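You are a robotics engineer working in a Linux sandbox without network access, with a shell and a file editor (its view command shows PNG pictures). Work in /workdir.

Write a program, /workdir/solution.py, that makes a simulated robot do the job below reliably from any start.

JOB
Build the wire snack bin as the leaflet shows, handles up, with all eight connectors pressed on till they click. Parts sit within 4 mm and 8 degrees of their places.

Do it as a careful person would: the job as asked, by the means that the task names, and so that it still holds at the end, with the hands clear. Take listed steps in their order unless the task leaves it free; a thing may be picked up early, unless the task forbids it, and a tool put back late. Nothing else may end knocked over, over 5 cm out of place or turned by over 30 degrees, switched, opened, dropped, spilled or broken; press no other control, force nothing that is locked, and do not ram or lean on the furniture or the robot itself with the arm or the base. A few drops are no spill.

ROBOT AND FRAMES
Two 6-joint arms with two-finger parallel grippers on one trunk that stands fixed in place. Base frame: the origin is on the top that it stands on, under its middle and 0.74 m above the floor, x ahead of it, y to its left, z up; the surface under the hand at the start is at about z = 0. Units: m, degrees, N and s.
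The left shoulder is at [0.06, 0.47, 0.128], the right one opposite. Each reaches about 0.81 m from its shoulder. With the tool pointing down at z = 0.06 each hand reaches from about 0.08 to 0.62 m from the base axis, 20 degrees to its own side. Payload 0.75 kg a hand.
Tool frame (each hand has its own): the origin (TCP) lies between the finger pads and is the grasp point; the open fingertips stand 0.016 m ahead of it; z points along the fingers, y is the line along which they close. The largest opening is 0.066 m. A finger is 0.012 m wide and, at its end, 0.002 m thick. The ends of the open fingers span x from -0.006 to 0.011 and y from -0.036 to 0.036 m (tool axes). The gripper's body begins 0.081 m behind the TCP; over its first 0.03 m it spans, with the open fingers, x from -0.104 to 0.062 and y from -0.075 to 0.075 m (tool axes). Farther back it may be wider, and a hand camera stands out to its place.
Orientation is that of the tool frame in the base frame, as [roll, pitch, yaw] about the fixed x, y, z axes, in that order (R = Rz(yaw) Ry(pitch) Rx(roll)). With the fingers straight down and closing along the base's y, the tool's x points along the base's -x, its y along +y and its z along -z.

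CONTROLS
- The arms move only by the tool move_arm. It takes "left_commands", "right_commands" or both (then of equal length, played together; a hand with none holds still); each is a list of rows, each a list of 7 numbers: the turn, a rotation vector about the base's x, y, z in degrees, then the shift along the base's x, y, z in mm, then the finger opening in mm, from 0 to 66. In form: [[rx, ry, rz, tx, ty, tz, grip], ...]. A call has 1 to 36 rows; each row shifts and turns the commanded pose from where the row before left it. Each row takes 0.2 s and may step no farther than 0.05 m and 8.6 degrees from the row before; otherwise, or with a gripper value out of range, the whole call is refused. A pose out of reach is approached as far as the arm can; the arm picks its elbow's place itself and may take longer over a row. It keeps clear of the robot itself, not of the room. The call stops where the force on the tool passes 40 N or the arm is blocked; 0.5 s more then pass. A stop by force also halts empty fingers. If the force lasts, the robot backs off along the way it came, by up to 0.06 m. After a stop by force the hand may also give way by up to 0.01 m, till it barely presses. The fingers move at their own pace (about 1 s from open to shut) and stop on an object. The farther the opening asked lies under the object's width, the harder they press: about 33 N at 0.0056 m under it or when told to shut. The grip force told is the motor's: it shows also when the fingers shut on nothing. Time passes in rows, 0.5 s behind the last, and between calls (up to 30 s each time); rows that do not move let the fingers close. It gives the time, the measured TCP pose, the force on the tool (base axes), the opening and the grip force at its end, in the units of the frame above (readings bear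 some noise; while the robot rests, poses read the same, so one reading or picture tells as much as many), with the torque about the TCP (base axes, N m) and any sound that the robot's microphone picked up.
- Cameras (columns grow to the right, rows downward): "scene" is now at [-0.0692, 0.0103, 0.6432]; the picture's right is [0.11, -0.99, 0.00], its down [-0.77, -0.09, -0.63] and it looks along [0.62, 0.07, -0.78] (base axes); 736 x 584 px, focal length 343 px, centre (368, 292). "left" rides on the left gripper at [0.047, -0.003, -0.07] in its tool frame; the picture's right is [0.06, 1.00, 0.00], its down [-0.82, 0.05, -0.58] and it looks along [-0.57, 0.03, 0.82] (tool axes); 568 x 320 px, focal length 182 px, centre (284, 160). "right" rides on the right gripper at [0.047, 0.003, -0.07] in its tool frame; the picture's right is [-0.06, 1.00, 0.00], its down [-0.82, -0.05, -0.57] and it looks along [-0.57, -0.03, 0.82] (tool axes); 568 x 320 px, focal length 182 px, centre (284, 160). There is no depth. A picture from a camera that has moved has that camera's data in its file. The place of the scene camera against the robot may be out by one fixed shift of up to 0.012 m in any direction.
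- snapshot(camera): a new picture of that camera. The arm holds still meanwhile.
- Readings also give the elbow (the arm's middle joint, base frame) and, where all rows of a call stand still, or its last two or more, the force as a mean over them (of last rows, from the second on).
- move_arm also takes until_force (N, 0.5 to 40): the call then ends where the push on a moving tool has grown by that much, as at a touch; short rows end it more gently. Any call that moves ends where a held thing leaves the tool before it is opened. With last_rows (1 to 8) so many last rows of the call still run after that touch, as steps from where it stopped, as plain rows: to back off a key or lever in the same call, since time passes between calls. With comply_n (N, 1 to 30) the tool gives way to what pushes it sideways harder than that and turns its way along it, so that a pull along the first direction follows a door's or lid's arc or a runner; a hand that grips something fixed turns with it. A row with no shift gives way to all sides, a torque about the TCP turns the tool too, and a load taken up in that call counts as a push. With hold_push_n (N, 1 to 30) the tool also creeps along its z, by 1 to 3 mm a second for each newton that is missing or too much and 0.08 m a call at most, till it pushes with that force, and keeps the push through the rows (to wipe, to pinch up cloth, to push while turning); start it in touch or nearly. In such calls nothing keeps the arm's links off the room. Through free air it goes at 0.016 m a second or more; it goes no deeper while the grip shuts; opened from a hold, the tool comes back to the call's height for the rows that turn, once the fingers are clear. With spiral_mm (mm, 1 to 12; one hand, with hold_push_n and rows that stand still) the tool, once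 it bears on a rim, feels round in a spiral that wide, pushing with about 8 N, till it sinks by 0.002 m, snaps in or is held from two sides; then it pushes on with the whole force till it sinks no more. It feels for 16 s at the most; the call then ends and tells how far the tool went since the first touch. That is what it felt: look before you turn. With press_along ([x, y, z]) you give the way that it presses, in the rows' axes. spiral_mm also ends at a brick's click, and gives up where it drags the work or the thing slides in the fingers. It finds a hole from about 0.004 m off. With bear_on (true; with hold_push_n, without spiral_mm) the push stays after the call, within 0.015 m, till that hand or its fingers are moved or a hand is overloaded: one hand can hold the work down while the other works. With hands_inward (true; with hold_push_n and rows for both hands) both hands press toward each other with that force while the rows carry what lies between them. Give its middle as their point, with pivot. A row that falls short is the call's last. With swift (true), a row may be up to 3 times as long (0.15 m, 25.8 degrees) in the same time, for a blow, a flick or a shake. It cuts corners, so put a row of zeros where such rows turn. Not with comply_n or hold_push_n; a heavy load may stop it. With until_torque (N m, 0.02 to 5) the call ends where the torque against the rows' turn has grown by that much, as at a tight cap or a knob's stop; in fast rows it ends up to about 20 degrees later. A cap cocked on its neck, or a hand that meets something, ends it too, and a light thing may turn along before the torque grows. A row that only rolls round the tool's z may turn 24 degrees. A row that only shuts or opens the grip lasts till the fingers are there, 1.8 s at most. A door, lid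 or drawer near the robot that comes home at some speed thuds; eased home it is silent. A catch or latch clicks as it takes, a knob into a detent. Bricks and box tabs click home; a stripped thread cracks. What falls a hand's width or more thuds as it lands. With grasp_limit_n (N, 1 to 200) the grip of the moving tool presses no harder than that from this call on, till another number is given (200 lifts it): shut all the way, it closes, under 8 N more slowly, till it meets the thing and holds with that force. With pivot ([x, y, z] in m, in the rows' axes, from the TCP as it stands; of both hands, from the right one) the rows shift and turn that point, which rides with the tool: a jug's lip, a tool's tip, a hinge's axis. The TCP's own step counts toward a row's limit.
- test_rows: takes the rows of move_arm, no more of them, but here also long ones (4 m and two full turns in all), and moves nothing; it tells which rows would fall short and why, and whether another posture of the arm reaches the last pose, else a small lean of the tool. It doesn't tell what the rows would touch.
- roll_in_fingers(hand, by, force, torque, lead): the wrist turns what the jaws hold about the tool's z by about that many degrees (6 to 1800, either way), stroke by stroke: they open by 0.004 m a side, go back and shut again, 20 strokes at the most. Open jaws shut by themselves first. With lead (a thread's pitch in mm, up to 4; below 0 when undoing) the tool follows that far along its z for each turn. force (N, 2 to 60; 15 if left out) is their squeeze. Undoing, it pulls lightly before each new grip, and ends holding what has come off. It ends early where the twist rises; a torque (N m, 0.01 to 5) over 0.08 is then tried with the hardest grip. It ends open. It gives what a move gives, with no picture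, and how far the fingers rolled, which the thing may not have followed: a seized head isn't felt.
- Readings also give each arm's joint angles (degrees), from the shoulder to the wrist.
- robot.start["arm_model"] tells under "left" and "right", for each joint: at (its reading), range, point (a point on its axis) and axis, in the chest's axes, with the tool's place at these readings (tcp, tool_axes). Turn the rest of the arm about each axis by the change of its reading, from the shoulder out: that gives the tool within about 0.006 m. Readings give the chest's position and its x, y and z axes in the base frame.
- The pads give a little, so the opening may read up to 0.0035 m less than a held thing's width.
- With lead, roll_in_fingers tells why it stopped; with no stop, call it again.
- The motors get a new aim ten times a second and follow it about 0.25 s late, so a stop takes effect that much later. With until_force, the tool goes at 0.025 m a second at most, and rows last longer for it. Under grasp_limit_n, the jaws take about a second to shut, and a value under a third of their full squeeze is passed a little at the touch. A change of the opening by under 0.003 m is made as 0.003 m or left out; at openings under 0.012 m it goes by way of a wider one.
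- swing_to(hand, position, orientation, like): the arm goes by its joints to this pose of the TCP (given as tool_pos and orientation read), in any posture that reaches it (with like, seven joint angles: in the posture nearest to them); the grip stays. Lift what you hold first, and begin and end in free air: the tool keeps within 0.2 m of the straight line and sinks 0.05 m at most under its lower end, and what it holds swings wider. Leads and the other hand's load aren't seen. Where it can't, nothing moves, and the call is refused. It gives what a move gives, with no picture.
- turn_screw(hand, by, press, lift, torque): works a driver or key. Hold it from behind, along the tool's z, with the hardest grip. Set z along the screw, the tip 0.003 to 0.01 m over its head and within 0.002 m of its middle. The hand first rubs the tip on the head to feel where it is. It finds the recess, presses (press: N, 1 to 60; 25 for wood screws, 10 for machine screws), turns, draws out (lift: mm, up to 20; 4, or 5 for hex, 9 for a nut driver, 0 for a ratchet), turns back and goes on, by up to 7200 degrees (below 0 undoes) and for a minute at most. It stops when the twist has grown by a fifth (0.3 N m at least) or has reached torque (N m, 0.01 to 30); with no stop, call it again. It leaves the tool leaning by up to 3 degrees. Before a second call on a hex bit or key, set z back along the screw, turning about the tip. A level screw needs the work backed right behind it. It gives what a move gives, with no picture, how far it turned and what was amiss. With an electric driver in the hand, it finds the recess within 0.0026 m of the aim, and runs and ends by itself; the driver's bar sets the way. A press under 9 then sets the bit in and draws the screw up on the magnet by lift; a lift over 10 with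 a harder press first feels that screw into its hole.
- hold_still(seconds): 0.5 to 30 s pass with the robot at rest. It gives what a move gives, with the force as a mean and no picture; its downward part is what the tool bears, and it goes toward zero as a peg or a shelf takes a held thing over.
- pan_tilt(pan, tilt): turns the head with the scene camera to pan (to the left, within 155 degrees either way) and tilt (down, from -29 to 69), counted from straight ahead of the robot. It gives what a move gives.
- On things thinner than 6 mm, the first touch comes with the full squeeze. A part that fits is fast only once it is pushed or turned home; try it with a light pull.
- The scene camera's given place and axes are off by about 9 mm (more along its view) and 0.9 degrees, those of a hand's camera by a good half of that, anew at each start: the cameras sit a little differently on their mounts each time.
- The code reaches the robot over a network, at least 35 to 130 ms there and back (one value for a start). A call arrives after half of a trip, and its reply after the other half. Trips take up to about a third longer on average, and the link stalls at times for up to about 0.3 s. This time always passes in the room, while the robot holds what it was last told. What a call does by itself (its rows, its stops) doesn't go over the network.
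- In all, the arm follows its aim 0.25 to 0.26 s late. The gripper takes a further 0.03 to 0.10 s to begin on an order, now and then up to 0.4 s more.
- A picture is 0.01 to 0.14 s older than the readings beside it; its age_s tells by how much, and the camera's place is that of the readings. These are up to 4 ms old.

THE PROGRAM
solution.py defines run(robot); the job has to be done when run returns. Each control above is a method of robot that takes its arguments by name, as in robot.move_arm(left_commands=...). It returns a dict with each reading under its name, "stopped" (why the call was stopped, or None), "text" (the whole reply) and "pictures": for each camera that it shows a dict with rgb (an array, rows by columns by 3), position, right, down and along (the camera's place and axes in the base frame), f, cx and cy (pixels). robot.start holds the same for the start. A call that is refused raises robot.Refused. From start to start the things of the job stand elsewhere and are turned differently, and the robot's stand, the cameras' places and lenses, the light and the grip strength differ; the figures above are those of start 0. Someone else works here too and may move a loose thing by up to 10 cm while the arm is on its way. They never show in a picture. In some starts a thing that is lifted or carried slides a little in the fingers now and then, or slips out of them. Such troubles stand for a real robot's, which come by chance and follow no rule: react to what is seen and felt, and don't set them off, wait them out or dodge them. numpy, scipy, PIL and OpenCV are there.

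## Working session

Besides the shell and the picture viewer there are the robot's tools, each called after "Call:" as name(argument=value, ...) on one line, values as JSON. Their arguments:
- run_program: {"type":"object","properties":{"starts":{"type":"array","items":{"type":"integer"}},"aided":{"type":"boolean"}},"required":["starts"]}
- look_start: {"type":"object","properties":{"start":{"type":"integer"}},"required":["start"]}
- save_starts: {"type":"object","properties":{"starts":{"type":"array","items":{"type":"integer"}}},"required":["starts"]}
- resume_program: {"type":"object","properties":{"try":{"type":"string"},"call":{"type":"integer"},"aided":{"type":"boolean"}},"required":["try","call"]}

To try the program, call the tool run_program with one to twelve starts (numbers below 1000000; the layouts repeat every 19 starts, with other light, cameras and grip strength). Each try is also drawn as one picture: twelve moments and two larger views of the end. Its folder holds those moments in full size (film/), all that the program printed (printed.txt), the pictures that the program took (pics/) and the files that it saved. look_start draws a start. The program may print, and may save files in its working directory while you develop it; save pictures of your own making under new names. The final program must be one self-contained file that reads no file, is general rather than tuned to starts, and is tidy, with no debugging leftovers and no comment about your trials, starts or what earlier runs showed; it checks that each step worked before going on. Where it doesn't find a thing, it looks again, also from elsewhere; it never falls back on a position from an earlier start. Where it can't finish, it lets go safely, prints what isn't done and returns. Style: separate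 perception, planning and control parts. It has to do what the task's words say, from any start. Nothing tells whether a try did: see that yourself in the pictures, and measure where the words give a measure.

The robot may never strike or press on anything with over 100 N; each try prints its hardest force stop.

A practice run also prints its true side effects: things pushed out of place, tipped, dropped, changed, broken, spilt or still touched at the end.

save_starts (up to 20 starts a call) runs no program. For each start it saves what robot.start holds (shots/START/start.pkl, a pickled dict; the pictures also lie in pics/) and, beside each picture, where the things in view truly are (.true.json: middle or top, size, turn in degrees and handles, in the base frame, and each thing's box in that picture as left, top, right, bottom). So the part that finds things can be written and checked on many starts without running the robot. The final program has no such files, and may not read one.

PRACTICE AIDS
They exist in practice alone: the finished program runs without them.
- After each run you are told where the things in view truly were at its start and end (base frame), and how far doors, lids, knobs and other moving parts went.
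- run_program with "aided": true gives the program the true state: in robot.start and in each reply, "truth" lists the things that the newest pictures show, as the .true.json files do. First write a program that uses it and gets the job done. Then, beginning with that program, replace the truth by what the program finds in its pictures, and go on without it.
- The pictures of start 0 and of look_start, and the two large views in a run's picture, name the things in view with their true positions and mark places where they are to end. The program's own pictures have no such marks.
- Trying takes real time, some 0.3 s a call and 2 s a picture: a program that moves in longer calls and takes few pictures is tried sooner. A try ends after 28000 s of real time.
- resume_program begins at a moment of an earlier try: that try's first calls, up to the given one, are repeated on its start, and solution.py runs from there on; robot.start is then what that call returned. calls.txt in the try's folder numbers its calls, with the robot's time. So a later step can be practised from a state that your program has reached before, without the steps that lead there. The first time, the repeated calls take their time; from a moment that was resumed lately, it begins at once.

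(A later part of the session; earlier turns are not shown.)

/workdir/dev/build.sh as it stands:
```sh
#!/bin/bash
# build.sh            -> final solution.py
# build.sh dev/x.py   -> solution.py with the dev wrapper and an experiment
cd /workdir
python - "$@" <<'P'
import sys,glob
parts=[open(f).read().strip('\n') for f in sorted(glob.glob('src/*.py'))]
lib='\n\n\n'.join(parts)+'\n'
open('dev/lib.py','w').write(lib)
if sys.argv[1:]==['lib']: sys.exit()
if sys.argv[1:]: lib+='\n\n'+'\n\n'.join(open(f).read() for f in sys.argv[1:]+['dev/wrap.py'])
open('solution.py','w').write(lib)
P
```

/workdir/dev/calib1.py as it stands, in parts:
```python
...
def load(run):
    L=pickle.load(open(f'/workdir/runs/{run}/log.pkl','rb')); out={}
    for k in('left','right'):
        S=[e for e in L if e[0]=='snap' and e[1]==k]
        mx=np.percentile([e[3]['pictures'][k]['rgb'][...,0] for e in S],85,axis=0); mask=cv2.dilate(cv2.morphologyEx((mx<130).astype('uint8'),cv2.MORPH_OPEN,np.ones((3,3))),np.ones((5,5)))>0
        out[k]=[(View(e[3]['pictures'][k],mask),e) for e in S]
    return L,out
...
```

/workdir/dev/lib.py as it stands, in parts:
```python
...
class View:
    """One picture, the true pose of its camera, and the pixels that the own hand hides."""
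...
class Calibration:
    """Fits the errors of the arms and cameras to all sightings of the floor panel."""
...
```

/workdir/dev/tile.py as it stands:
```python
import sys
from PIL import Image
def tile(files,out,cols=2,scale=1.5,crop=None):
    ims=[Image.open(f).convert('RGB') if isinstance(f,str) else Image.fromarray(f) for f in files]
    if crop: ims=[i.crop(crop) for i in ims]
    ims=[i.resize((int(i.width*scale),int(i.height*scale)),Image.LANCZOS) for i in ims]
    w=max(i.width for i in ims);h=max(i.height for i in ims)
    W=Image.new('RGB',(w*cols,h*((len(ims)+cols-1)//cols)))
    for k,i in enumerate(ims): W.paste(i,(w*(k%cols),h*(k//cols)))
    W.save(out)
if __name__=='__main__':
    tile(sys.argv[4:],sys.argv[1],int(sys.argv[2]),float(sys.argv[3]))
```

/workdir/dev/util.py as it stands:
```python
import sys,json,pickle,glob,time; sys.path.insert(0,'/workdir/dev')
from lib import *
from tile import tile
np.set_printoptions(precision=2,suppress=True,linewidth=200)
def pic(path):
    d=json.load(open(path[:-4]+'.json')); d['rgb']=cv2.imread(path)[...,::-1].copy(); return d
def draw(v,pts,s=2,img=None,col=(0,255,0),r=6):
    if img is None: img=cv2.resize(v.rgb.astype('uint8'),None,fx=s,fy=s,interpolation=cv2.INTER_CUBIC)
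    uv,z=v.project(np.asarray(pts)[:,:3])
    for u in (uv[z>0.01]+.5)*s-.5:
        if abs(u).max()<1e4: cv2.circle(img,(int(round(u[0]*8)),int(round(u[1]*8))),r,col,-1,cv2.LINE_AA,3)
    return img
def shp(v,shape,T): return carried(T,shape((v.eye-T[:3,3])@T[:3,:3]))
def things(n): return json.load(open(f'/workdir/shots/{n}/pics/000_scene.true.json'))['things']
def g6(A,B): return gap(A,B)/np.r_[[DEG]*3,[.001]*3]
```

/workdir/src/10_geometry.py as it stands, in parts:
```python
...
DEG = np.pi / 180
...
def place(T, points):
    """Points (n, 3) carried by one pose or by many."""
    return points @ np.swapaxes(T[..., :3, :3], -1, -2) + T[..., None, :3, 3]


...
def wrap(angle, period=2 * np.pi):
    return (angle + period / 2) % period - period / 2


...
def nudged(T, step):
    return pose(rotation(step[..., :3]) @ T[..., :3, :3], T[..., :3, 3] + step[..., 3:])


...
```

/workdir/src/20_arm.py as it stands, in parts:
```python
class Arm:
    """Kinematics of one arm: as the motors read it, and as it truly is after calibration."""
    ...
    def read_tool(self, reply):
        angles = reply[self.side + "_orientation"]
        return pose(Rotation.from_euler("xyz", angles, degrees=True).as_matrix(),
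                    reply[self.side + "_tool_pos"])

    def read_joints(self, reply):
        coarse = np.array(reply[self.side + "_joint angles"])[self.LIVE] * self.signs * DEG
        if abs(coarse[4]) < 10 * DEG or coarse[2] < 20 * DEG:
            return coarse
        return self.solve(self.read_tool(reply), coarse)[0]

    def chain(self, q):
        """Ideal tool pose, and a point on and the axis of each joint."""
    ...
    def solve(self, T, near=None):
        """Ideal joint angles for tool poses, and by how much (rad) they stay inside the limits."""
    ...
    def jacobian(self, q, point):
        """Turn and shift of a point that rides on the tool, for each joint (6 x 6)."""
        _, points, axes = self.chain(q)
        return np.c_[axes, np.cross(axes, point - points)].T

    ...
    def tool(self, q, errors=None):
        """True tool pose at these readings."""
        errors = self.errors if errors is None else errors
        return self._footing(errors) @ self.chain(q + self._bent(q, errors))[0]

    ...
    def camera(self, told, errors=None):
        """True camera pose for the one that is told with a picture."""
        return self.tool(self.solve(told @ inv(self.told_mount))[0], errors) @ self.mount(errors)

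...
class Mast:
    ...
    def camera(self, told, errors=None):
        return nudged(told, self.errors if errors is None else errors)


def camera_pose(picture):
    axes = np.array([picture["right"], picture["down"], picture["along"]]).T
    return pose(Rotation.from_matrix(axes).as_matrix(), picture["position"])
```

```bash
cd /workdir
cat > /tmp/t.py <<'E'
import sys; sys.path.insert(0,'/workdir/dev')
from util import *
for n in (8,1,3):
    L=pickle.load(open(f'runs/007_start{n}/log.pkl','rb')); st=pickle.load(open(f'runs/007_start{n}/start.pkl','rb')); A=Arm(st,'right')
    P=[e[3] for e in L if e[1]=='note' and e[2]=='press']
    for case in [(-12,0),(-12,30),(35,30)]:
        C=[p for p in P if p['case']==case]
        print(n,case,'q',C[0]['q']/DEG)
        for p in C[::1 if n==8 else 3]:
            T=A.chain(p['q'])[0]; tau=A.jacobian(p['q'],T[:3,3]).T@np.r_[p['M'],p['F']]
            print('  ',p['i'],'tip',place(p['tool'],np.array([[0,0,.016]]))[0]*1000,'F',p['F'],'lag',(p['aim']-p['q'])/DEG,'tau',tau)
E
python /tmp/t.py
```

```text
8 (-12, 0) q [-10.76  25.93  93.64  -3.11  58.     0.09]
   1 tip [ 500.13 -560.65    4.64] F [ 1.5 -0.9  1.8] lag [ 0.25  0.54 -0.17 -0.37 -0.04  0.74] tau [-0.26 -0.9  -0.96 -0.11 -0.25 -0.  ]
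   2 tip [ 499.99 -560.56    2.56] F [0.4 0.  1.6] lag [ 0.24  0.59 -0.06 -0.37 -0.3   0.75] tau [ 0.04 -0.7  -0.5   0.03 -0.02 -0.  ]
   3 tip [ 500.79 -560.61   -0.15] F [0.1 0.4 0.9] lag [ 0.22  0.55  0.07 -0.38 -0.29  0.73] tau [ 0.16 -0.32 -0.16  0.11  0.07  0.03]
   4 tip [ 500.36 -560.54   -2.84] F [-0.7 -0.3  3.5] lag [ 0.22  0.65 -0.04 -0.38 -0.28  0.73] tau [-0.21 -1.44 -0.63 -0.09  0.18  0.01]
   5 tip [ 500.46 -560.54   -3.04] F [-5.7  0.6 10.1] lag [ 0.21  0.91  0.13 -0.4  -0.72  0.76] tau [-0.33 -3.67 -0.39 -0.06  1.34  0.05]
   6 tip [ 500.45 -560.54   -3.24] F [-6.8  1.3 17.6] lag [ 0.21  1.19  0.27 -0.42 -1.13  0.79] tau [-0.08 -6.8  -1.82 -0.04  1.66  0.  ]
   7 tip [ 500.42 -560.6    -3.38] F [-8.4  2.1 22.6] lag [ 0.22  1.67  0.08 -0.43 -1.12  0.81] tau [ 0.12 -8.78 -2.45 -0.03  2.04  0.01]
   8 tip [ 500.47 -560.34   -3.4 ] F [-10.2   3.2  28.4] lag [ 0.19  2.09  0.01 -0.44 -1.27  0.79] tau [  0.45 -11.09  -3.2    0.09   2.47  -0.01]
   9 tip [ 500.49 -560.36   -3.52] F [-13.2   2.7  32.1] lag [ 0.19  2.45  0.04 -0.46 -1.55  0.82] tau [ -0.03 -12.35  -3.09  -0.09   3.09  -0.03]
   10 tip [ 500.17 -561.47   -2.57] F [-2.7  1.4  3.2] lag [0. 0. 0. 0. 0. 0.] tau [ 0.37 -1.17  0.13  0.12  0.5   0.  ]
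8 (-12, 30) q [ -9.23  20.93 108.31  -6.31  18.31   4.7 ]
   1 tip [ 558.24 -562.18    7.54] F [ 0.1 -0.5  1.3] lag [ 0.18  0.67  0.16 -1.59  0.01  1.44] tau [-0.27 -0.61 -0.44 -0.   -0.09  0.03]
   2 tip [ 558.64 -562.23    4.13] F [ 0.4 -0.4  0.8] lag [ 0.1   0.53  0.33 -1.21 -0.14  1.03] tau [-0.17 -0.34 -0.32 -0.   -0.04  0.02]
   3 tip [ 558.63 -562.36    1.74] F [-1.3 -0.8  3.4] lag [ 0.14  0.61  0.34 -1.53 -0.22  1.46] tau [-0.53 -1.45 -0.59 -0.06 -0.    0.01]
   4 tip [ 559.41 -562.47    1.75] F [-4.1 -0.1  7.2] lag [ 0.13  0.95  0.38 -1.61 -0.29  1.52] tau [-0.42 -3.04 -0.8  -0.06  0.1  -0.  ]
   5 tip [ 559.35 -562.46    1.46] F [-9.5  1.9 18.6] lag [ 0.12  1.34  0.28 -1.69 -0.38  1.6 ] tau [ 0.11 -7.99 -2.4  -0.06 -0.02 -0.03]
   6 tip [ 559.39 -562.55    1.27] F [-16.    2.5  21.4] lag [ 0.12  1.74  0.21 -1.82 -0.5   1.73] tau [-0.23 -8.57 -0.85  0.02  0.89  0.06]
   7 tip [ 559.56 -562.58    1.28] F [-17.6   3.   24.6] lag [ 0.15  2.14  0.16 -2.22 -0.64  2.22] tau [ -0.08 -10.    -1.32  -0.02   0.81   0.01]
   8 tip [ 561.08 -562.86    1.3 ] F [-15.3   3.7  19.9] lag [ 0.14  2.42  0.19 -2.23 -0.45  2.21] tau [ 0.51 -7.98 -0.63  0.06  0.79  0.  ]
   9 tip [ 561.3  -562.85    2.19] F [-3.4  0.9  7.4] lag [0. 0. 0. 0. 0. 0.] tau [ 0.08 -3.11 -0.98  0.08  0.01  0.08]
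8 (35, 30) q [-21.82  19.11 110.9   37.98  38.01 -87.77]
   1 tip [ 506.09 -556.47    8.95] F [ 0.7 -0.2  0.2] lag [ 0.74  0.49  0.85 -0.77 -1.76  0.82] tau [ 0.06 -0.09 -0.25  0.   -0.02 -0.04]
   2 tip [ 506.5  -556.38    6.16] F [ 0.4 -0.2  2.4] lag [ 0.71  0.46  0.97 -0.68 -1.87  0.6 ] tau [-0.   -1.03 -0.77  0.15 -0.02 -0.  ]
   3 tip [ 506.32 -555.91    2.69] F [ 0.5 -0.5  1.2] lag [ 0.67  0.44  0.88 -0.75 -1.81  0.75] tau [-0.11 -0.51 -0.49  0.04 -0.06 -0.02]
   4 tip [ 506.33 -555.91    2.06] F [-4.6 -1.4  9.3] lag [ 0.74  0.78  0.81 -0.85 -2.    0.88] tau [-0.99 -3.49 -1.03 -0.01  0.39  0.02]
   5 tip [ 506.43 -555.9     1.84] F [-8.7 -0.8 16.1] lag [ 0.82  1.13  0.81 -0.86 -2.32  0.81] tau [-1.12 -5.96 -1.37  0.12  0.97  0.06]
   6 tip [ 506.38 -555.89    1.77] F [-13.2  -0.2  21. ] lag [ 0.87  1.53  0.84 -0.64 -2.67  0.5 ] tau [-1.23 -7.53 -1.01  0.02  1.63  0.06]
   7 tip [ 506.47 -555.78    1.65] F [-18.    0.5  25.9] lag [ 0.94  1.91  0.83 -0.62 -2.99  0.39] tau [-1.37 -9.06 -0.53 -0.04  2.35  0.09]
   8 tip [ 506.04 -556.09    2.07] F [-3.3 -0.5  5.2] lag [0. 0. 0. 0. 0. 0.] tau [-0.56 -1.95 -0.37 -0.03  0.23  0.02]
1 (-12, 0) q [-10.86  24.99  94.74   0.68  58.47   0.29]
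   1 tip [ 501.37 -560.2     7.52] F [0.8 0.  1.5] lag [-0.84 -0.06 -1.43 -1.47  1.86  0.08] tau [ 0.1  -0.65 -0.57  0.02 -0.06 -0.03]
   4 tip [ 501.51 -560.39   -1.43] F [ 1.7 -0.6  1.7] lag [-0.81 -0.11 -1.35 -1.5   1.82  0.14] tau [-0.1  -0.86 -0.98 -0.06 -0.27 -0.02]
   7 tip [ 501.4  -560.59   -2.16] F [-6.3  1.6 22. ] lag [-0.79  0.87 -1.2  -1.51  1.    0.2 ] tau [ 0.23 -8.66 -3.02  0.04  1.61 -0.05]
   10 tip [ 501.33 -560.47   -2.39] F [-13.9   1.2  35.2] lag [-0.75  2.   -1.2  -1.65  0.27  0.34] tau [ -0.58 -13.43  -3.58  -0.21   3.24  -0.03]
1 (-12, 30) q [ -9.34  20.16 109.68  -1.23  18.55   3.43]
   1 tip [ 558.27 -561.55    7.66] F [ 0.5 -0.4  1.6] lag [ 0.51  0.49  0.35 -1.19  0.01  1.59] tau [-0.17 -0.74 -0.63 -0.04 -0.16 -0.  ]
   4 tip [ 558.13 -561.05    2.63] F [-9.9  2.2 15.4] lag [ 0.44  1.07  0.33 -1.19 -0.44  1.55] tau [ 0.24 -6.18 -1.06  0.04  0.46  0.02]
   7 tip [ 559.11 -561.56    2.58] F [-15.4   2.8  21.2] lag [ 0.35  2.23  0.27 -0.36 -0.86  0.7 ] tau [ 0.1  -8.39 -0.89  0.    0.81 -0.  ]
   10 tip [ 561.87 -561.79    2.63] F [-21.    2.9  26.7] lag [ 0.35  3.23  0.4  -0.7  -1.09  1.06] tau [ -0.33 -10.46  -0.62  -0.03   1.19   0.01]
1 (35, 30) q [-22.1   18.86 112.26  42.61  38.46 -88.51]
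   1 tip [ 506.79 -555.64    6.92] F [ 0.9 -0.8  1.5] lag [ 0.39  0.44  0.84 -0.98 -1.73  0.75] tau [-0.22 -0.7  -0.77  0.11 -0.14 -0.  ]
   4 tip [ 507.1  -556.13    2.82] F [-6.2 -0.7 11.9] lag [ 0.53  1.1   0.82 -0.83 -2.14  0.4 ] tau [-0.81 -4.4  -1.1   0.15  0.73  0.06]
   7 tip [ 506.95 -555.95    2.48] F [-20.2   0.   31.2] lag [ 0.77  2.32  0.67 -0.74 -3.    0.15] tau [ -1.6  -11.06  -1.28   0.09   2.63   0.08]
3 (-12, 0) q [-11.5   26.05  93.74   1.03  59.6    0.88]
   1 tip [ 500.13 -561.32    7.6 ] F [ 3.9 -0.5 -0.7] lag [ 0.61 -0.12 -0.5  -1.44 -0.56  1.21] tau [ 0.1  -0.02 -1.1   0.08 -0.7   0.02]
   4 tip [ 501.35 -561.64    5.05] F [ 2.7 -0.3  0.1] lag [ 0.62  0.76 -0.62 -1.43 -0.52  1.25] tau [ 0.08 -0.23 -0.87  0.05 -0.43  0.02]
   7 tip [ 503.09 -562.05    2.5 ] F [ 1.5 -0.3  2. ] lag [ 0.62  1.64 -0.74 -1.43 -0.38  1.28] tau [-0.   -0.98 -0.98  0.01 -0.23  0.  ]
   10 tip [ 503.84 -562.25   -4.85] F [0.3 0.1 1.6] lag [ 0.62  1.82 -0.71 -1.45 -0.39  1.32] tau [ 0.09 -0.67 -0.44  0.02  0.01 -0.02]
   13 tip [ 503.83 -563.37  -10.5 ] F [ 0.2 -1.4  6.2] lag [ 0.72  2.38 -0.97 -1.35 -0.29  1.49] tau [-0.58 -2.73 -1.66 -0.21 -0.03 -0.02]
   12 tip [ 502.43 -565.08  -14.19] F [ 1.9 -2.6  1.5] lag [ 0.92  1.66 -1.22 -1.24  0.37  1.53] tau [-1.01 -1.08 -1.36 -0.31 -0.59  0.03]
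   3 tip [ 493.67 -562.2    -5.79] F [ 0.   0.2 -3. ] lag [ 0.8  -0.36 -1.74 -1.24  0.12  1.44] tau [ 0.07  1.29  0.73  0.   -0.03  0.02]
3 (-12, 30) q [ -9.89  21.94 107.58  -1.87  21.06   5.24]
   1 tip [ 557.28 -562.6     7.5 ] F [ 0.5 -0.7  1.5] lag [ 0.89  1.86 -0.45 -4.72 -0.88  5.26] tau [-0.29 -0.7  -0.61 -0.07 -0.14 -0.02]
   4 tip [ 557.28 -562.35   -1.35] F [-0.5 -0.5  3. ] lag [ 0.83  1.91 -0.51 -4.84 -0.86  5.45] tau [-0.3  -1.31 -0.69 -0.01 -0.08  0.03]
   7 tip [ 559.78 -564.22   -3.95] F [-3.5 -2.4  9.5] lag [ 0.97  2.54 -0.46 -4.91 -0.64  5.7 ] tau [-1.38 -4.2  -1.78 -0.27 -0.23 -0.09]
   10 tip [ 561.85 -567.5    -7.57] F [-4.9 -4.3 15.9] lag [ 1.31  3.06 -0.43 -5.38 -0.38  6.33] tau [-2.48 -7.21 -3.37 -0.31 -0.63 -0.04]
   13 tip [ 563.62 -569.16   -9.2 ] F [-7.1 -5.5 19.9] lag [ 1.49  3.92 -0.52 -6.02 -0.33  6.99] tau [-3.27 -8.93 -3.88 -0.31 -0.68 -0.  ]
   12 tip [ 564.47 -571.97  -12.41] F [ 5.  -7.7 10.1] lag [ 1.8   2.96 -0.55 -5.73  0.96  6.62] tau [-3.29 -5.91 -5.64 -0.33 -2.06  0.  ]
   3 tip [ 553.96 -570.95  -12.5 ] F [ 4.3 -8.  -1.2] lag [ 1.82  0.17 -0.66 -4.25  0.21  5.09] tau [-3.43 -0.19 -1.83 -0.47 -0.87 -0.02]
3 (35, 30) q [-22.36  20.31 109.98  42.08  40.93 -86.69]
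   1 tip [ 506.25 -556.88    8.92] F [0.7 1.7 2. ] lag [ 0.7   1.07  0.62  0.25 -3.24 -0.18] tau [ 0.88 -0.8  -0.48  0.27  0.28 -0.02]
   4 tip [ 506.03 -556.68    0.96] F [ 0.5 -0.2  1.7] lag [ 0.7   1.36  0.3   0.07 -3.01 -0.03] tau [ 0.   -0.78 -0.64  0.16 -0.01 -0.01]
   7 tip [ 506.58 -558.31   -7.71] F [-0.3 -1.4  2.4] lag [ 0.84  1.34  0.42  0.31 -3.   -0.23] tau [-0.6  -1.   -0.66  0.02 -0.09  0.  ]
   10 tip [ 507.04 -560.43  -14.97] F [-1.8 -2.8  5.4] lag [ 1.06  1.49  0.61  0.78 -3.19 -0.66] tau [-1.3  -2.24 -1.15 -0.01 -0.11 -0.04]
   13 tip [ 507.62 -562.38  -23.62] F [ 0.  -3.5  4.4] lag [ 1.22  1.54  0.57  0.79 -2.92 -0.63] tau [-1.51 -2.06 -1.6   0.14 -0.43  0.03]
   12 tip [ 505.71 -564.22  -29.63] F [ 3.7 -5.4  2.4] lag [ 1.42  0.44  0.34  0.06 -2.09 -0.15] tau [-2.11 -1.86 -2.77  0.3  -1.29  0.08]
   3 tip [ 497.08 -561.63  -21.27] F [ 3.  -5.5 -7.8] lag [ 1.48 -1.62 -0.15  0.16 -2.11  0.16] tau [-2.22  2.62  0.02 -0.53 -1.48  0.03]
```

```bash
cd /workdir; ls runs/007_start8/pics | grep png | tr '\n' ' '; python - <<'E'
import sys; sys.path.insert(0,'/workdir/dev')
from util import *
F=[]
for n in (8,3):
    L=pickle.load(open(f'runs/007_start{n}/log.pkl','rb'))
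    S=[(e[0],e[3]) for e in L if e[1]=='note' and e[2]=='snap']
    print([(i,s['k'],s['what'],s['width']) for i,s in S if s['what']!='floor'])
    if n==8:
        tile([f'runs/007_start{n}/pics/{i:03d}_{s["k"]}.png' for i,s in S if s['what']=='finger'],'/tmp/a.png',3,1)
    F+=[f'runs/007_start{n}/pics/{i:03d}_{s["k"]}.png' for i,s in S if s['what']=='hand']
tile(F[:4],'/tmp/b.png',2,1.5)
E
```

```text
000_left.png 000_right.png 000_scene.png 010_left.png 012_left.png 014_left.png 016_left.png 019_left.png 021_left.png 029_right.png 031_right.png 033_right.png 035_right.png 037_right.png 040_right.png 043_scene.png 047_right.png 049_right.png 052_right.png 054_right.png 057_right.png 059_right.png 062_right.png 064_right.png 071_left.png 073_left.png 076_left.png 078_left.png 081_left.png 084_left.png 086_left.png 089_left.png 095_right.png 098_right.png 100_right.png 103_right.png [(8, 'left', 'finger', 0.0661), (10, 'left', 'finger', 0.05), (12, 'left', 'finger', 0.036), (14, 'left', 'finger', 0.02), (16, 'left', 'finger', 0.004), (18, 'left', 'finger', 0.0655), (24, 'right', 'finger', 0.0661), (26, 'right', 'finger', 0.05), (28, 'right', 'finger', 0.036), (30, 'right', 'finger', 0.02), (32, 'right', 'finger', 0.004), (34, 'right', 'finger', 0.0661), (78, 'right', 'hand', 0.0661), (80, 'right', 'hand', 0.0661), (82, 'right', 'hand', 0.0661), (84, 'right', 'hand', 0.0661)]Traceback (most recent call last):
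  File "<stdin>", line 9, in <module>
  File "/workdir/dev/tile.py", line 4, in tile
    ims=[Image.open(f).convert('RGB') if isinstance(f,str) else Image.fromarray(f) for f in files]
         ~~~~~~~~~~^^^
    fp = builtins.open(filename, "rb")
FileNotFoundError: [Errno 2] No such file or directory: 'runs/007_start8/pics/008_left.png'
```

```bash
cd /workdir; head -30 runs/007_start8/calls.txt | cut -c1-200; cat >> dev/util.py <<'E'
def runlog(run):
    """log entries; snapshots get the path of their picture"""
    d=f'/workdir/runs/{run}'; L=pickle.load(open(d+'/log.pkl','rb')); files=sorted((f for f in glob.glob(d+'/pics/*.png') if '/000_' not in f),key=lambda f:int(f.split('/')[-1].split('_')[0])); i=0; last=None
    for e in L:
        if e[1]=='snapshot': last=e[3]['file']=files[i] if i<len(files) else None; i+=1
        if e[1]=='note': e[3]['file']=last
    return L
def notes(L,tag): return [e[3] for e in L if e[1]=='note' and e[2]==tag]
E
cat > /tmp/t.py <<'E'
import sys; sys.path.insert(0,'/workdir/dev')
from util import *
for n in (8,1):
    L=runlog(f'007_start{n}'); st=pickle.load(open(f'runs/007_start{n}/start.pkl','rb')); A=Arm(st,'right')
    T=A.read_tool(st); aim=q=A.read_joints(st); out=[]
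    for e in L:
        if e[1]=='move_arm' and 'right_commands' in e[2]:
            for r in e[2]['right_commands']: T=nudged(T,np.array(r[:6])*np.r_[[DEG]*3,[.001]*3]); a2=A.solve(T,aim if 'a2' not in dir() else a2)[0]
            q2=A.read_joints(e[3]); out.append((len(e[2]['right_commands']),(a2-aim)/DEG,(q2-q)/DEG,(a2-q2)/DEG)); aim,q=a2,q2
            if e[3]['stopped']: T=A.read_tool(e[3]); aim=q2; out.append('STOP')
    k=[i for i,o in enumerate(out) if o=='STOP']
    for s in k[1:]:
        for o in out[s-19:s-7]: print(*o) if o!='STOP' else print(o)
        print()
S=notes(runlog('007_start8'),'snap')
tile([s['file'] for s in S if s['what']=='finger'],'/tmp/a.png',3,1); tile([s['file'] for s in S if s['what']=='hand'],'/tmp/b.png',2,1.5)
E
python /tmp/t.py
```

```text
1 1.0 s move_arm
2 3.2 s move_arm
3 5.7 s move_arm
4 7.1 s move_arm
5 9.3 s move_arm
6 11.4 s move_arm
7 12.2 s move_arm
8 12.3 s snapshot
9 13.4 s move_arm
10 13.5 s snapshot
11 14.5 s move_arm
12 14.7 s snapshot
13 15.7 s move_arm
14 15.8 s snapshot
15 16.9 s move_arm
16 17.0 s snapshot
17 18.7 s move_arm
18 18.8 s snapshot
19 21.6 s move_arm
20 23.3 s move_arm
21 25.7 s move_arm
22 27.7 s move_arm
23 28.6 s move_arm
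24 28.7 s snapshot
25 29.8 s move_arm
26 29.9 s snapshot
27 30.9 s move_arm
28 31.0 s snapshot
29 32.1 s move_arm
30 32.2 s snapshot
11 [ -0.07  -9.08 -11.75   0.88  20.17  -0.67] [  0.03  -7.17 -11.62   0.87  19.6   -0.68] [-0.1  -1.91 -0.12  0.01  0.57  0.01]
8 [  1.65  -8.52  17.87  -2.3  -39.04   3.52] [  1.3   -8.44  16.59  -1.49 -37.58   2.83] [ 0.25 -1.99  1.16 -0.79 -0.89  0.7 ]
9 [  0.15  10.2    7.69  -1.45 -16.17   1.29] [  0.28   7.72   8.43  -1.43 -16.85   1.41] [ 0.12  0.49  0.42 -0.81 -0.21  0.58]
2 [-0.46  0.59 -1.36 -0.1   0.01 -0.61] [-0.29  0.58 -0.34  0.12 -0.48 -0.84] [-0.05  0.5  -0.61 -1.03  0.28  0.81]
2 [ 0.41  0.48  0.   -0.29 -0.15  1.04] [ 0.22  0.46 -0.07 -0.46 -0.36  0.79] [ 0.15  0.52 -0.53 -0.86  0.49  1.06]
2 [-0.28  0.47  1.21  0.45 -0.47  0.18] [-0.    0.33  0.68  0.2  -0.38  0.57] [-0.13  0.66 -0.01 -0.62  0.4   0.68]
2 [-0.05  0.14 -1.13 -0.43 -0.09 -0.6 ] [-0.15  0.27 -0.73  0.12  0.21 -1.09] [-0.03  0.53 -0.4  -1.16  0.1   1.17]
2 [ 0.37 -0.   -0.01 -0.24  0.73  0.87] [ 0.21  0.03  0.   -1.22  0.25  1.99] [ 0.13  0.5  -0.41 -0.18  0.59  0.04]
2 [-0.32  0.19  1.03  1.34 -1.51 -1.37] [-0.19  0.02  0.54  2.75 -0.94 -2.88] [-0.    0.67  0.08 -1.59  0.02  1.55]
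2 [ 0.24  0.53  0.06 -2.04 -0.59  1.89] [-0.    0.57  0.06 -1.85 -0.59  1.85] [ 0.24  0.64  0.08 -1.79  0.02  1.6 ]
1 [ 0.    0.36  0.12 -0.2  -0.48  0.21] [ 0.06  0.33  0.05 -0.4  -0.47  0.37] [ 0.18  0.67  0.16 -1.59  0.01  1.44]
1 [ 0.    0.37  0.12 -0.21 -0.48  0.22] [ 0.08  0.5  -0.06 -0.58 -0.33  0.63] [ 0.1   0.53  0.33 -1.21 -0.14  1.03]

STOP
11 [ -0.14 -12.3   -9.27   4.08  22.    -4.41] [ -0.28 -10.37  -9.16   4.64  21.43  -5.21] [ 0.13 -1.93 -0.11 -0.57  0.58  0.8 ]
14 [-12.5   -2.7    3.36  32.1   16.46 -74.85] [-12.6   -2.67   2.09  32.22  17.56 -74.16] [ 0.23 -1.96  1.16 -0.69 -0.52  0.11]
9 [  0.4   10.5    8.     7.7  -14.36 -12.44] [  0.12   8.19   8.15   7.71 -13.21 -12.53] [ 0.5   0.35  1.02 -0.7  -1.67  0.2 ]
1 [ 0.07  0.44  0.07  0.46 -1.16 -0.55] [-0.01  0.37  0.18  0.66 -1.01 -1.15] [ 0.58  0.43  0.91 -0.9  -1.82  0.79]
1 [ 0.08  0.54  0.1   0.29 -0.68 -0.05] [ 0.04  0.44  0.4   0.36 -1.02 -0.13] [ 0.62  0.53  0.62 -0.97 -1.49  0.87]
1 [ 0.04  0.54 -0.    0.55 -0.32 -0.7 ] [ 0.06  0.49 -0.02  0.32 -0.4  -0.2 ] [ 0.6   0.59  0.64 -0.74 -1.41  0.37]
2 [-0.23  0.06  0.    0.2   0.62 -0.48] [ 0.04  0.35  0.09  0.09  0.55 -0.22] [ 0.33  0.3   0.55 -0.64 -1.33  0.11]
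2 [-0.6  -0.    0.    2.12 -0.35 -2.45] [-0.51  0.04 -0.05  1.83 -0.05 -2.41] [ 0.24  0.26  0.6  -0.34 -1.63  0.07]
2 [ 0.68  0.07  0.03 -1.61 -0.66  1.89] [ 0.28  0.05 -0.02 -0.52 -0.96  0.61] [ 0.64  0.28  0.65 -1.44 -1.34  1.35]
1 [ 0.17  0.39  0.18 -0.53 -0.09  0.61] [ 0.07  0.29  0.09 -0.86 -0.05  0.79] [ 0.74  0.38  0.74 -1.11 -1.37  1.17]
1 [ 0.    0.38  0.13  0.41 -0.4  -0.51] [ 0.01  0.26  0.02  0.07 -0.01 -0.16] [ 0.74  0.49  0.85 -0.77 -1.76  0.82]

9 [  0.26  10.16   7.42  -0.52 -15.33   0.72] [  0.39   7.79   7.53  -0.61 -15.01   0.93] [ 0.27  0.56  0.63  0.18 -0.51 -0.18]
2 [-0.44  0.47  0.12  0.32 -0.98 -0.52] [-0.15  0.6   0.19  0.41 -0.99 -0.85] [-0.03  0.43  0.57  0.08 -0.5   0.15]
2 [ 0.02  0.33  0.15 -0.57 -0.66  0.91] [-0.03  0.33  0.27 -0.04 -0.8   0.35] [ 0.02  0.43  0.45 -0.46 -0.36  0.7 ]
2 [ 0.35  0.45  0.09 -0.45 -0.52  0.47] [ 0.03  0.5  -0.03 -0.96 -0.55  0.92] [ 0.34  0.38  0.57  0.04 -0.33  0.25]
2 [ 0.03  0.   -0.    0.8   0.73 -0.77] [ 0.12  0.    0.23  0.15  0.07 -0.2 ] [ 0.25  0.38  0.34  0.69  0.34 -0.32]
2 [-0.36  0.   -0.   -0.6  -0.95  0.68] [-0.27  0.07 -0.1   0.33 -0.28 -0.2 ] [ 0.16  0.31  0.44 -0.24 -0.33  0.57]
2 [ 0.36  0.23  0.14 -0.02 -0.25 -0.01] [ 0.06  0.12  0.14  0.47 -0.37 -0.56] [ 0.46  0.42  0.43 -0.74 -0.22  1.12]
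1 [ 0.1   0.47  0.14 -0.55 -0.38  0.61] [ 0.06  0.42  0.15 -0.13 -0.57  0.18] [ 0.5   0.47  0.42 -1.16 -0.02  1.55]
1 [ 0.    0.37  0.12 -0.06 -0.49  0.06] [-0.    0.35  0.19 -0.03 -0.53  0.02] [ 0.51  0.49  0.35 -1.19  0.01  1.59]
1 [-0.    0.37  0.12 -0.06 -0.49  0.07] [ 0.01  0.31  0.14 -0.05 -0.46  0.06] [ 0.5   0.55  0.33 -1.21 -0.02  1.6 ]
1 [ 0.    0.38  0.11 -0.07 -0.49  0.07] [ 0.06  0.22  0.12 -0.12 -0.34  0.16] [ 0.44  0.7   0.32 -1.15 -0.17  1.51]
1 [ 0.    0.38  0.11 -0.07 -0.49  0.07] [ 0.    0.02  0.09 -0.03 -0.21  0.03] [ 0.44  1.07  0.33 -1.19 -0.44  1.55]

STOP
11 [ -0.15 -12.04  -9.87   2.15  22.69  -2.39] [ -0.02 -10.46  -9.58   1.99  22.42  -2.14] [-0.13 -1.58 -0.28  0.17  0.27 -0.25]
14 [-12.76  -2.22   3.59  31.97  16.34 -74.96] [-13.09  -1.96   2.16  32.95  17.16 -75.19] [ 0.2  -1.85  1.15 -0.81 -0.56 -0.02]
9 [  0.72  10.13   7.96   6.63 -14.24 -11.36] [  0.49   7.6    8.32   6.16 -13.53 -11.38] [ 0.42  0.69  0.79 -0.34 -1.27 -0.  ]
2 [-0.28  0.59 -0.    1.09 -0.8  -0.76] [-0.06  0.88  0.19  1.15 -0.38 -0.76] [ 0.21  0.4   0.6  -0.4  -1.7  -0.  ]
2 [ 0.27  0.19 -0.    0.4  -0.92 -0.62] [-0.02  0.26 -0.1   0.82 -0.8  -1.14] [ 0.5   0.33  0.7  -0.82 -1.82  0.51]
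2 [ 0.06  0.45  0.19 -0.61 -0.5  -0.01] [ 0.02  0.3   0.1  -0.22 -0.84 -0.07] [ 0.54  0.48  0.79 -1.22 -1.48  0.58]
2 [0.04 0.15 0.09 0.62 0.97 0.68] [0.04 0.1  0.36 0.73 0.26 0.06] [ 0.54  0.53  0.52 -1.33 -0.77  1.19]
2 [-0.    0.05 -1.17 -0.76  0.08  0.01] [ 0.12  0.1  -0.56 -1.48  0.2   0.99] [ 0.41  0.49 -0.09 -0.61 -0.89  0.21]
2 [-0.39  0.32  1.19  1.41 -1.17 -2.09] [-0.06  0.24  0.17  0.79 -0.45 -1.43] [ 0.09  0.56  0.94  0.01 -1.61 -0.45]
1 [-0.06  0.44  0.41  0.86 -0.44 -0.55] [-0.28  0.46  0.61  1.86 -0.5  -1.78] [ 0.32  0.54  0.74 -0.99 -1.54  0.78]
1 [ 0.    0.38  0.12  0.44 -0.38 -0.56] [-0.07  0.48  0.02  0.44 -0.19 -0.53] [ 0.39  0.44  0.84 -0.98 -1.73  0.75]
```

View /tmp/a.png

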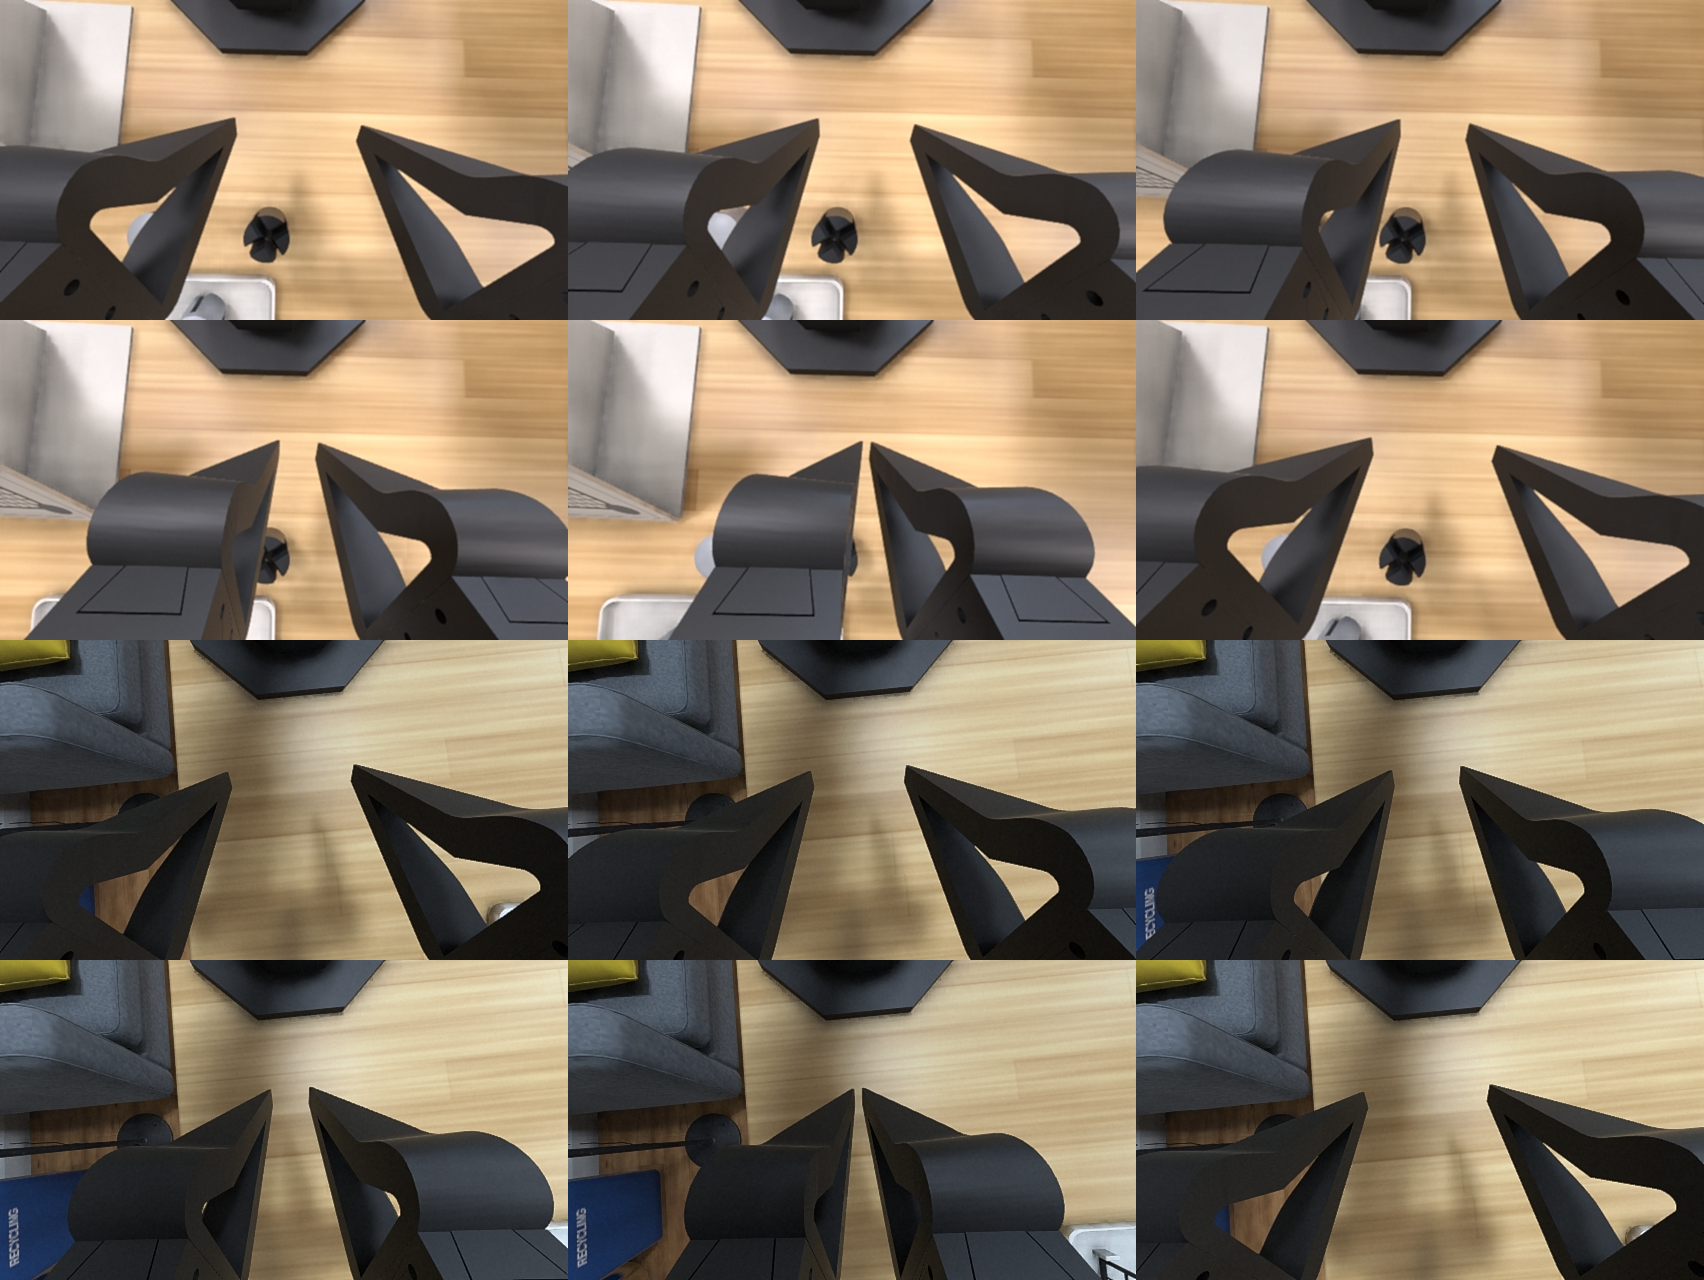

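View /tmp/b.png

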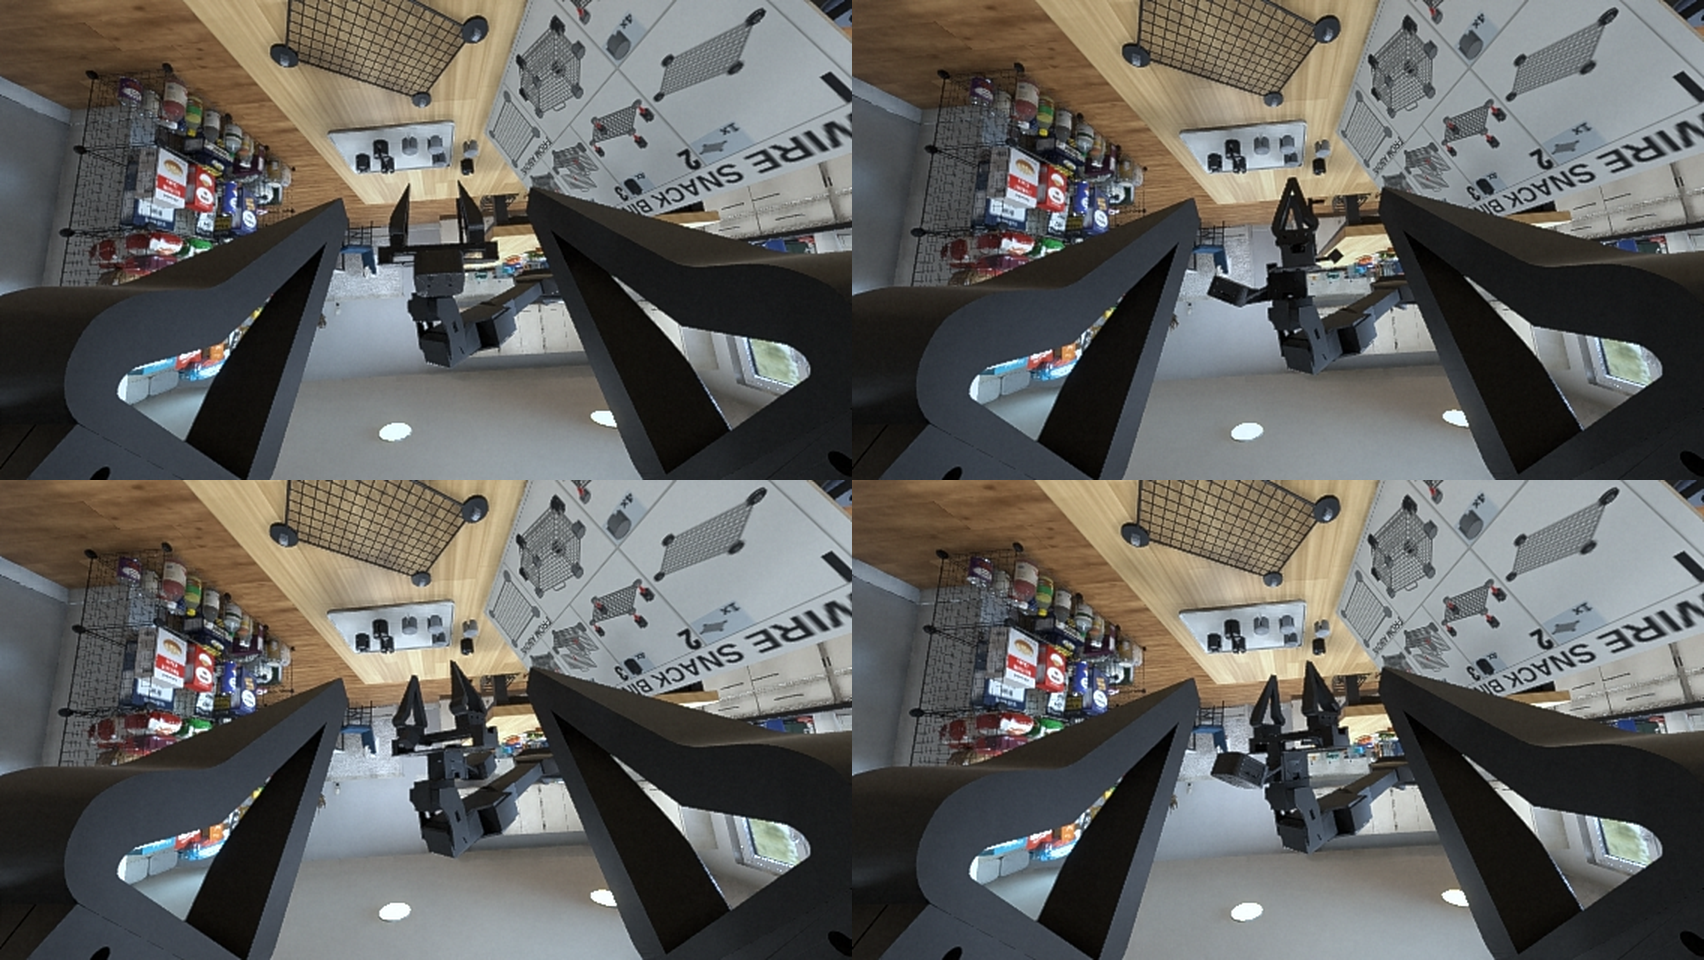

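```bash
cd /workdir; cat > /tmp/t.py <<'E'
import sys; sys.path.insert(0,'/workdir/dev')
from util import *
def rigs(run):
    L=runlog(run); st=pickle.load(open(f'runs/{run}/start.pkl','rb')); c=notes(L,'cal')[0]; A={k:Arm(st,k) for k in('left','right')}
    for k in A: A[k].errors=c['errors'][k]; A[k].told_mount=c['told'][k]
    return L,A
if __name__=='__main__':
  for n in (8,1,3):
    L,A=rigs(f'007_start{n}')
    for k in A:
        a=A[k]; R=[e[3] for e in L if e[1]=='move_arm' and k+'_commands' in e[2]]
        Q=np.array([np.array(r[k+'_joint angles'])[a.LIVE]*a.signs*DEG for r in R]); T=np.array([a.read_tool(r) for r in R]); E=g6(a.chain(Q)[0],T)
        U=g6(a.chain(Q)[0],a.chain(Q+np.random.uniform(-.05,.05,Q.shape)*DEG)[0])
        print(n,k,'mean',E.mean(0),'sd',E.std(0),'rounding alone',U.std(0))
  L,A=rigs('007_start8'); ims=[]
  for s in notes(L,'snap'):
    if s['what']!='hand': continue
    p=pic(s['file']); v=View(p,A['right'].camera(camera_pose(p))); T=A['left'].tool(s['q']['left']); S=7
    img=np.clip((cv2.resize(p['rgb'],None,fx=S,fy=S,interpolation=cv2.INTER_CUBIC)/255.)**.6*255,0,255).astype('uint8')
    e=(v.eye-T[:3,3])@T[:3,:3]; ax=1 if abs(e[0])>abs(e[1]) else 0; print(e*1000)
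    P=np.zeros((0,3))
    for u in np.arange(-.1,.101,.02):
        for z in np.arange(-.2,.021,.02): w=[0,0,z]; w[ax]=u; P=np.vstack([P,w])
    draw(v,place(T,P),S,img,(0,255,0),14); draw(v,place(T,np.array([[0,0,0.]])),S,img,(255,0,0),30)
    ims.append(img[105*S:250*S,230*S:350*S])
  tile(ims[:2],'/tmp/b.png',2,1)
E
cp /tmp/t.py dev/rig.py; python /tmp/t.py
```

```text
8 left mean [ 0.   -0.03  0.05 -0.28  0.14  0.11] sd [0.06 0.07 0.05 0.24 0.28 0.25] rounding alone [0.03 0.04 0.04 0.2  0.16 0.17]
8 right mean [ 0.02 -0.03 -0.04 -0.38  0.09  0.18] sd [0.04 0.06 0.05 0.25 0.3  0.32] rounding alone [0.03 0.05 0.04 0.21 0.21 0.25]
1 left mean [ 0.   -0.02  0.05 -0.44  0.11  0.26] sd [0.05 0.06 0.06 0.23 0.27 0.28] rounding alone [0.03 0.03 0.03 0.15 0.19 0.2 ]
1 right mean [ 0.02 -0.04 -0.04 -0.51  0.03  0.44] sd [0.05 0.06 0.04 0.23 0.29 0.32] rounding alone [0.03 0.04 0.04 0.21 0.23 0.27]
3 left mean [-0.01 -0.04  0.04 -0.25  0.3   0.3 ] sd [0.03 0.07 0.06 0.23 0.23 0.21] rounding alone [0.03 0.03 0.04 0.16 0.21 0.21]
3 right mean [ 0.01 -0.03 -0.04 -0.4   0.17  0.45] sd [0.05 0.05 0.05 0.23 0.28 0.31] rounding alone [0.03 0.04 0.04 0.19 0.22 0.27]
[-353.6    -0.5  -133.48]
[ -12.82 -355.72 -114.63]
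[ 275.18  221.41 -122.98]
[-260.33 -248.61 -105.15]
```

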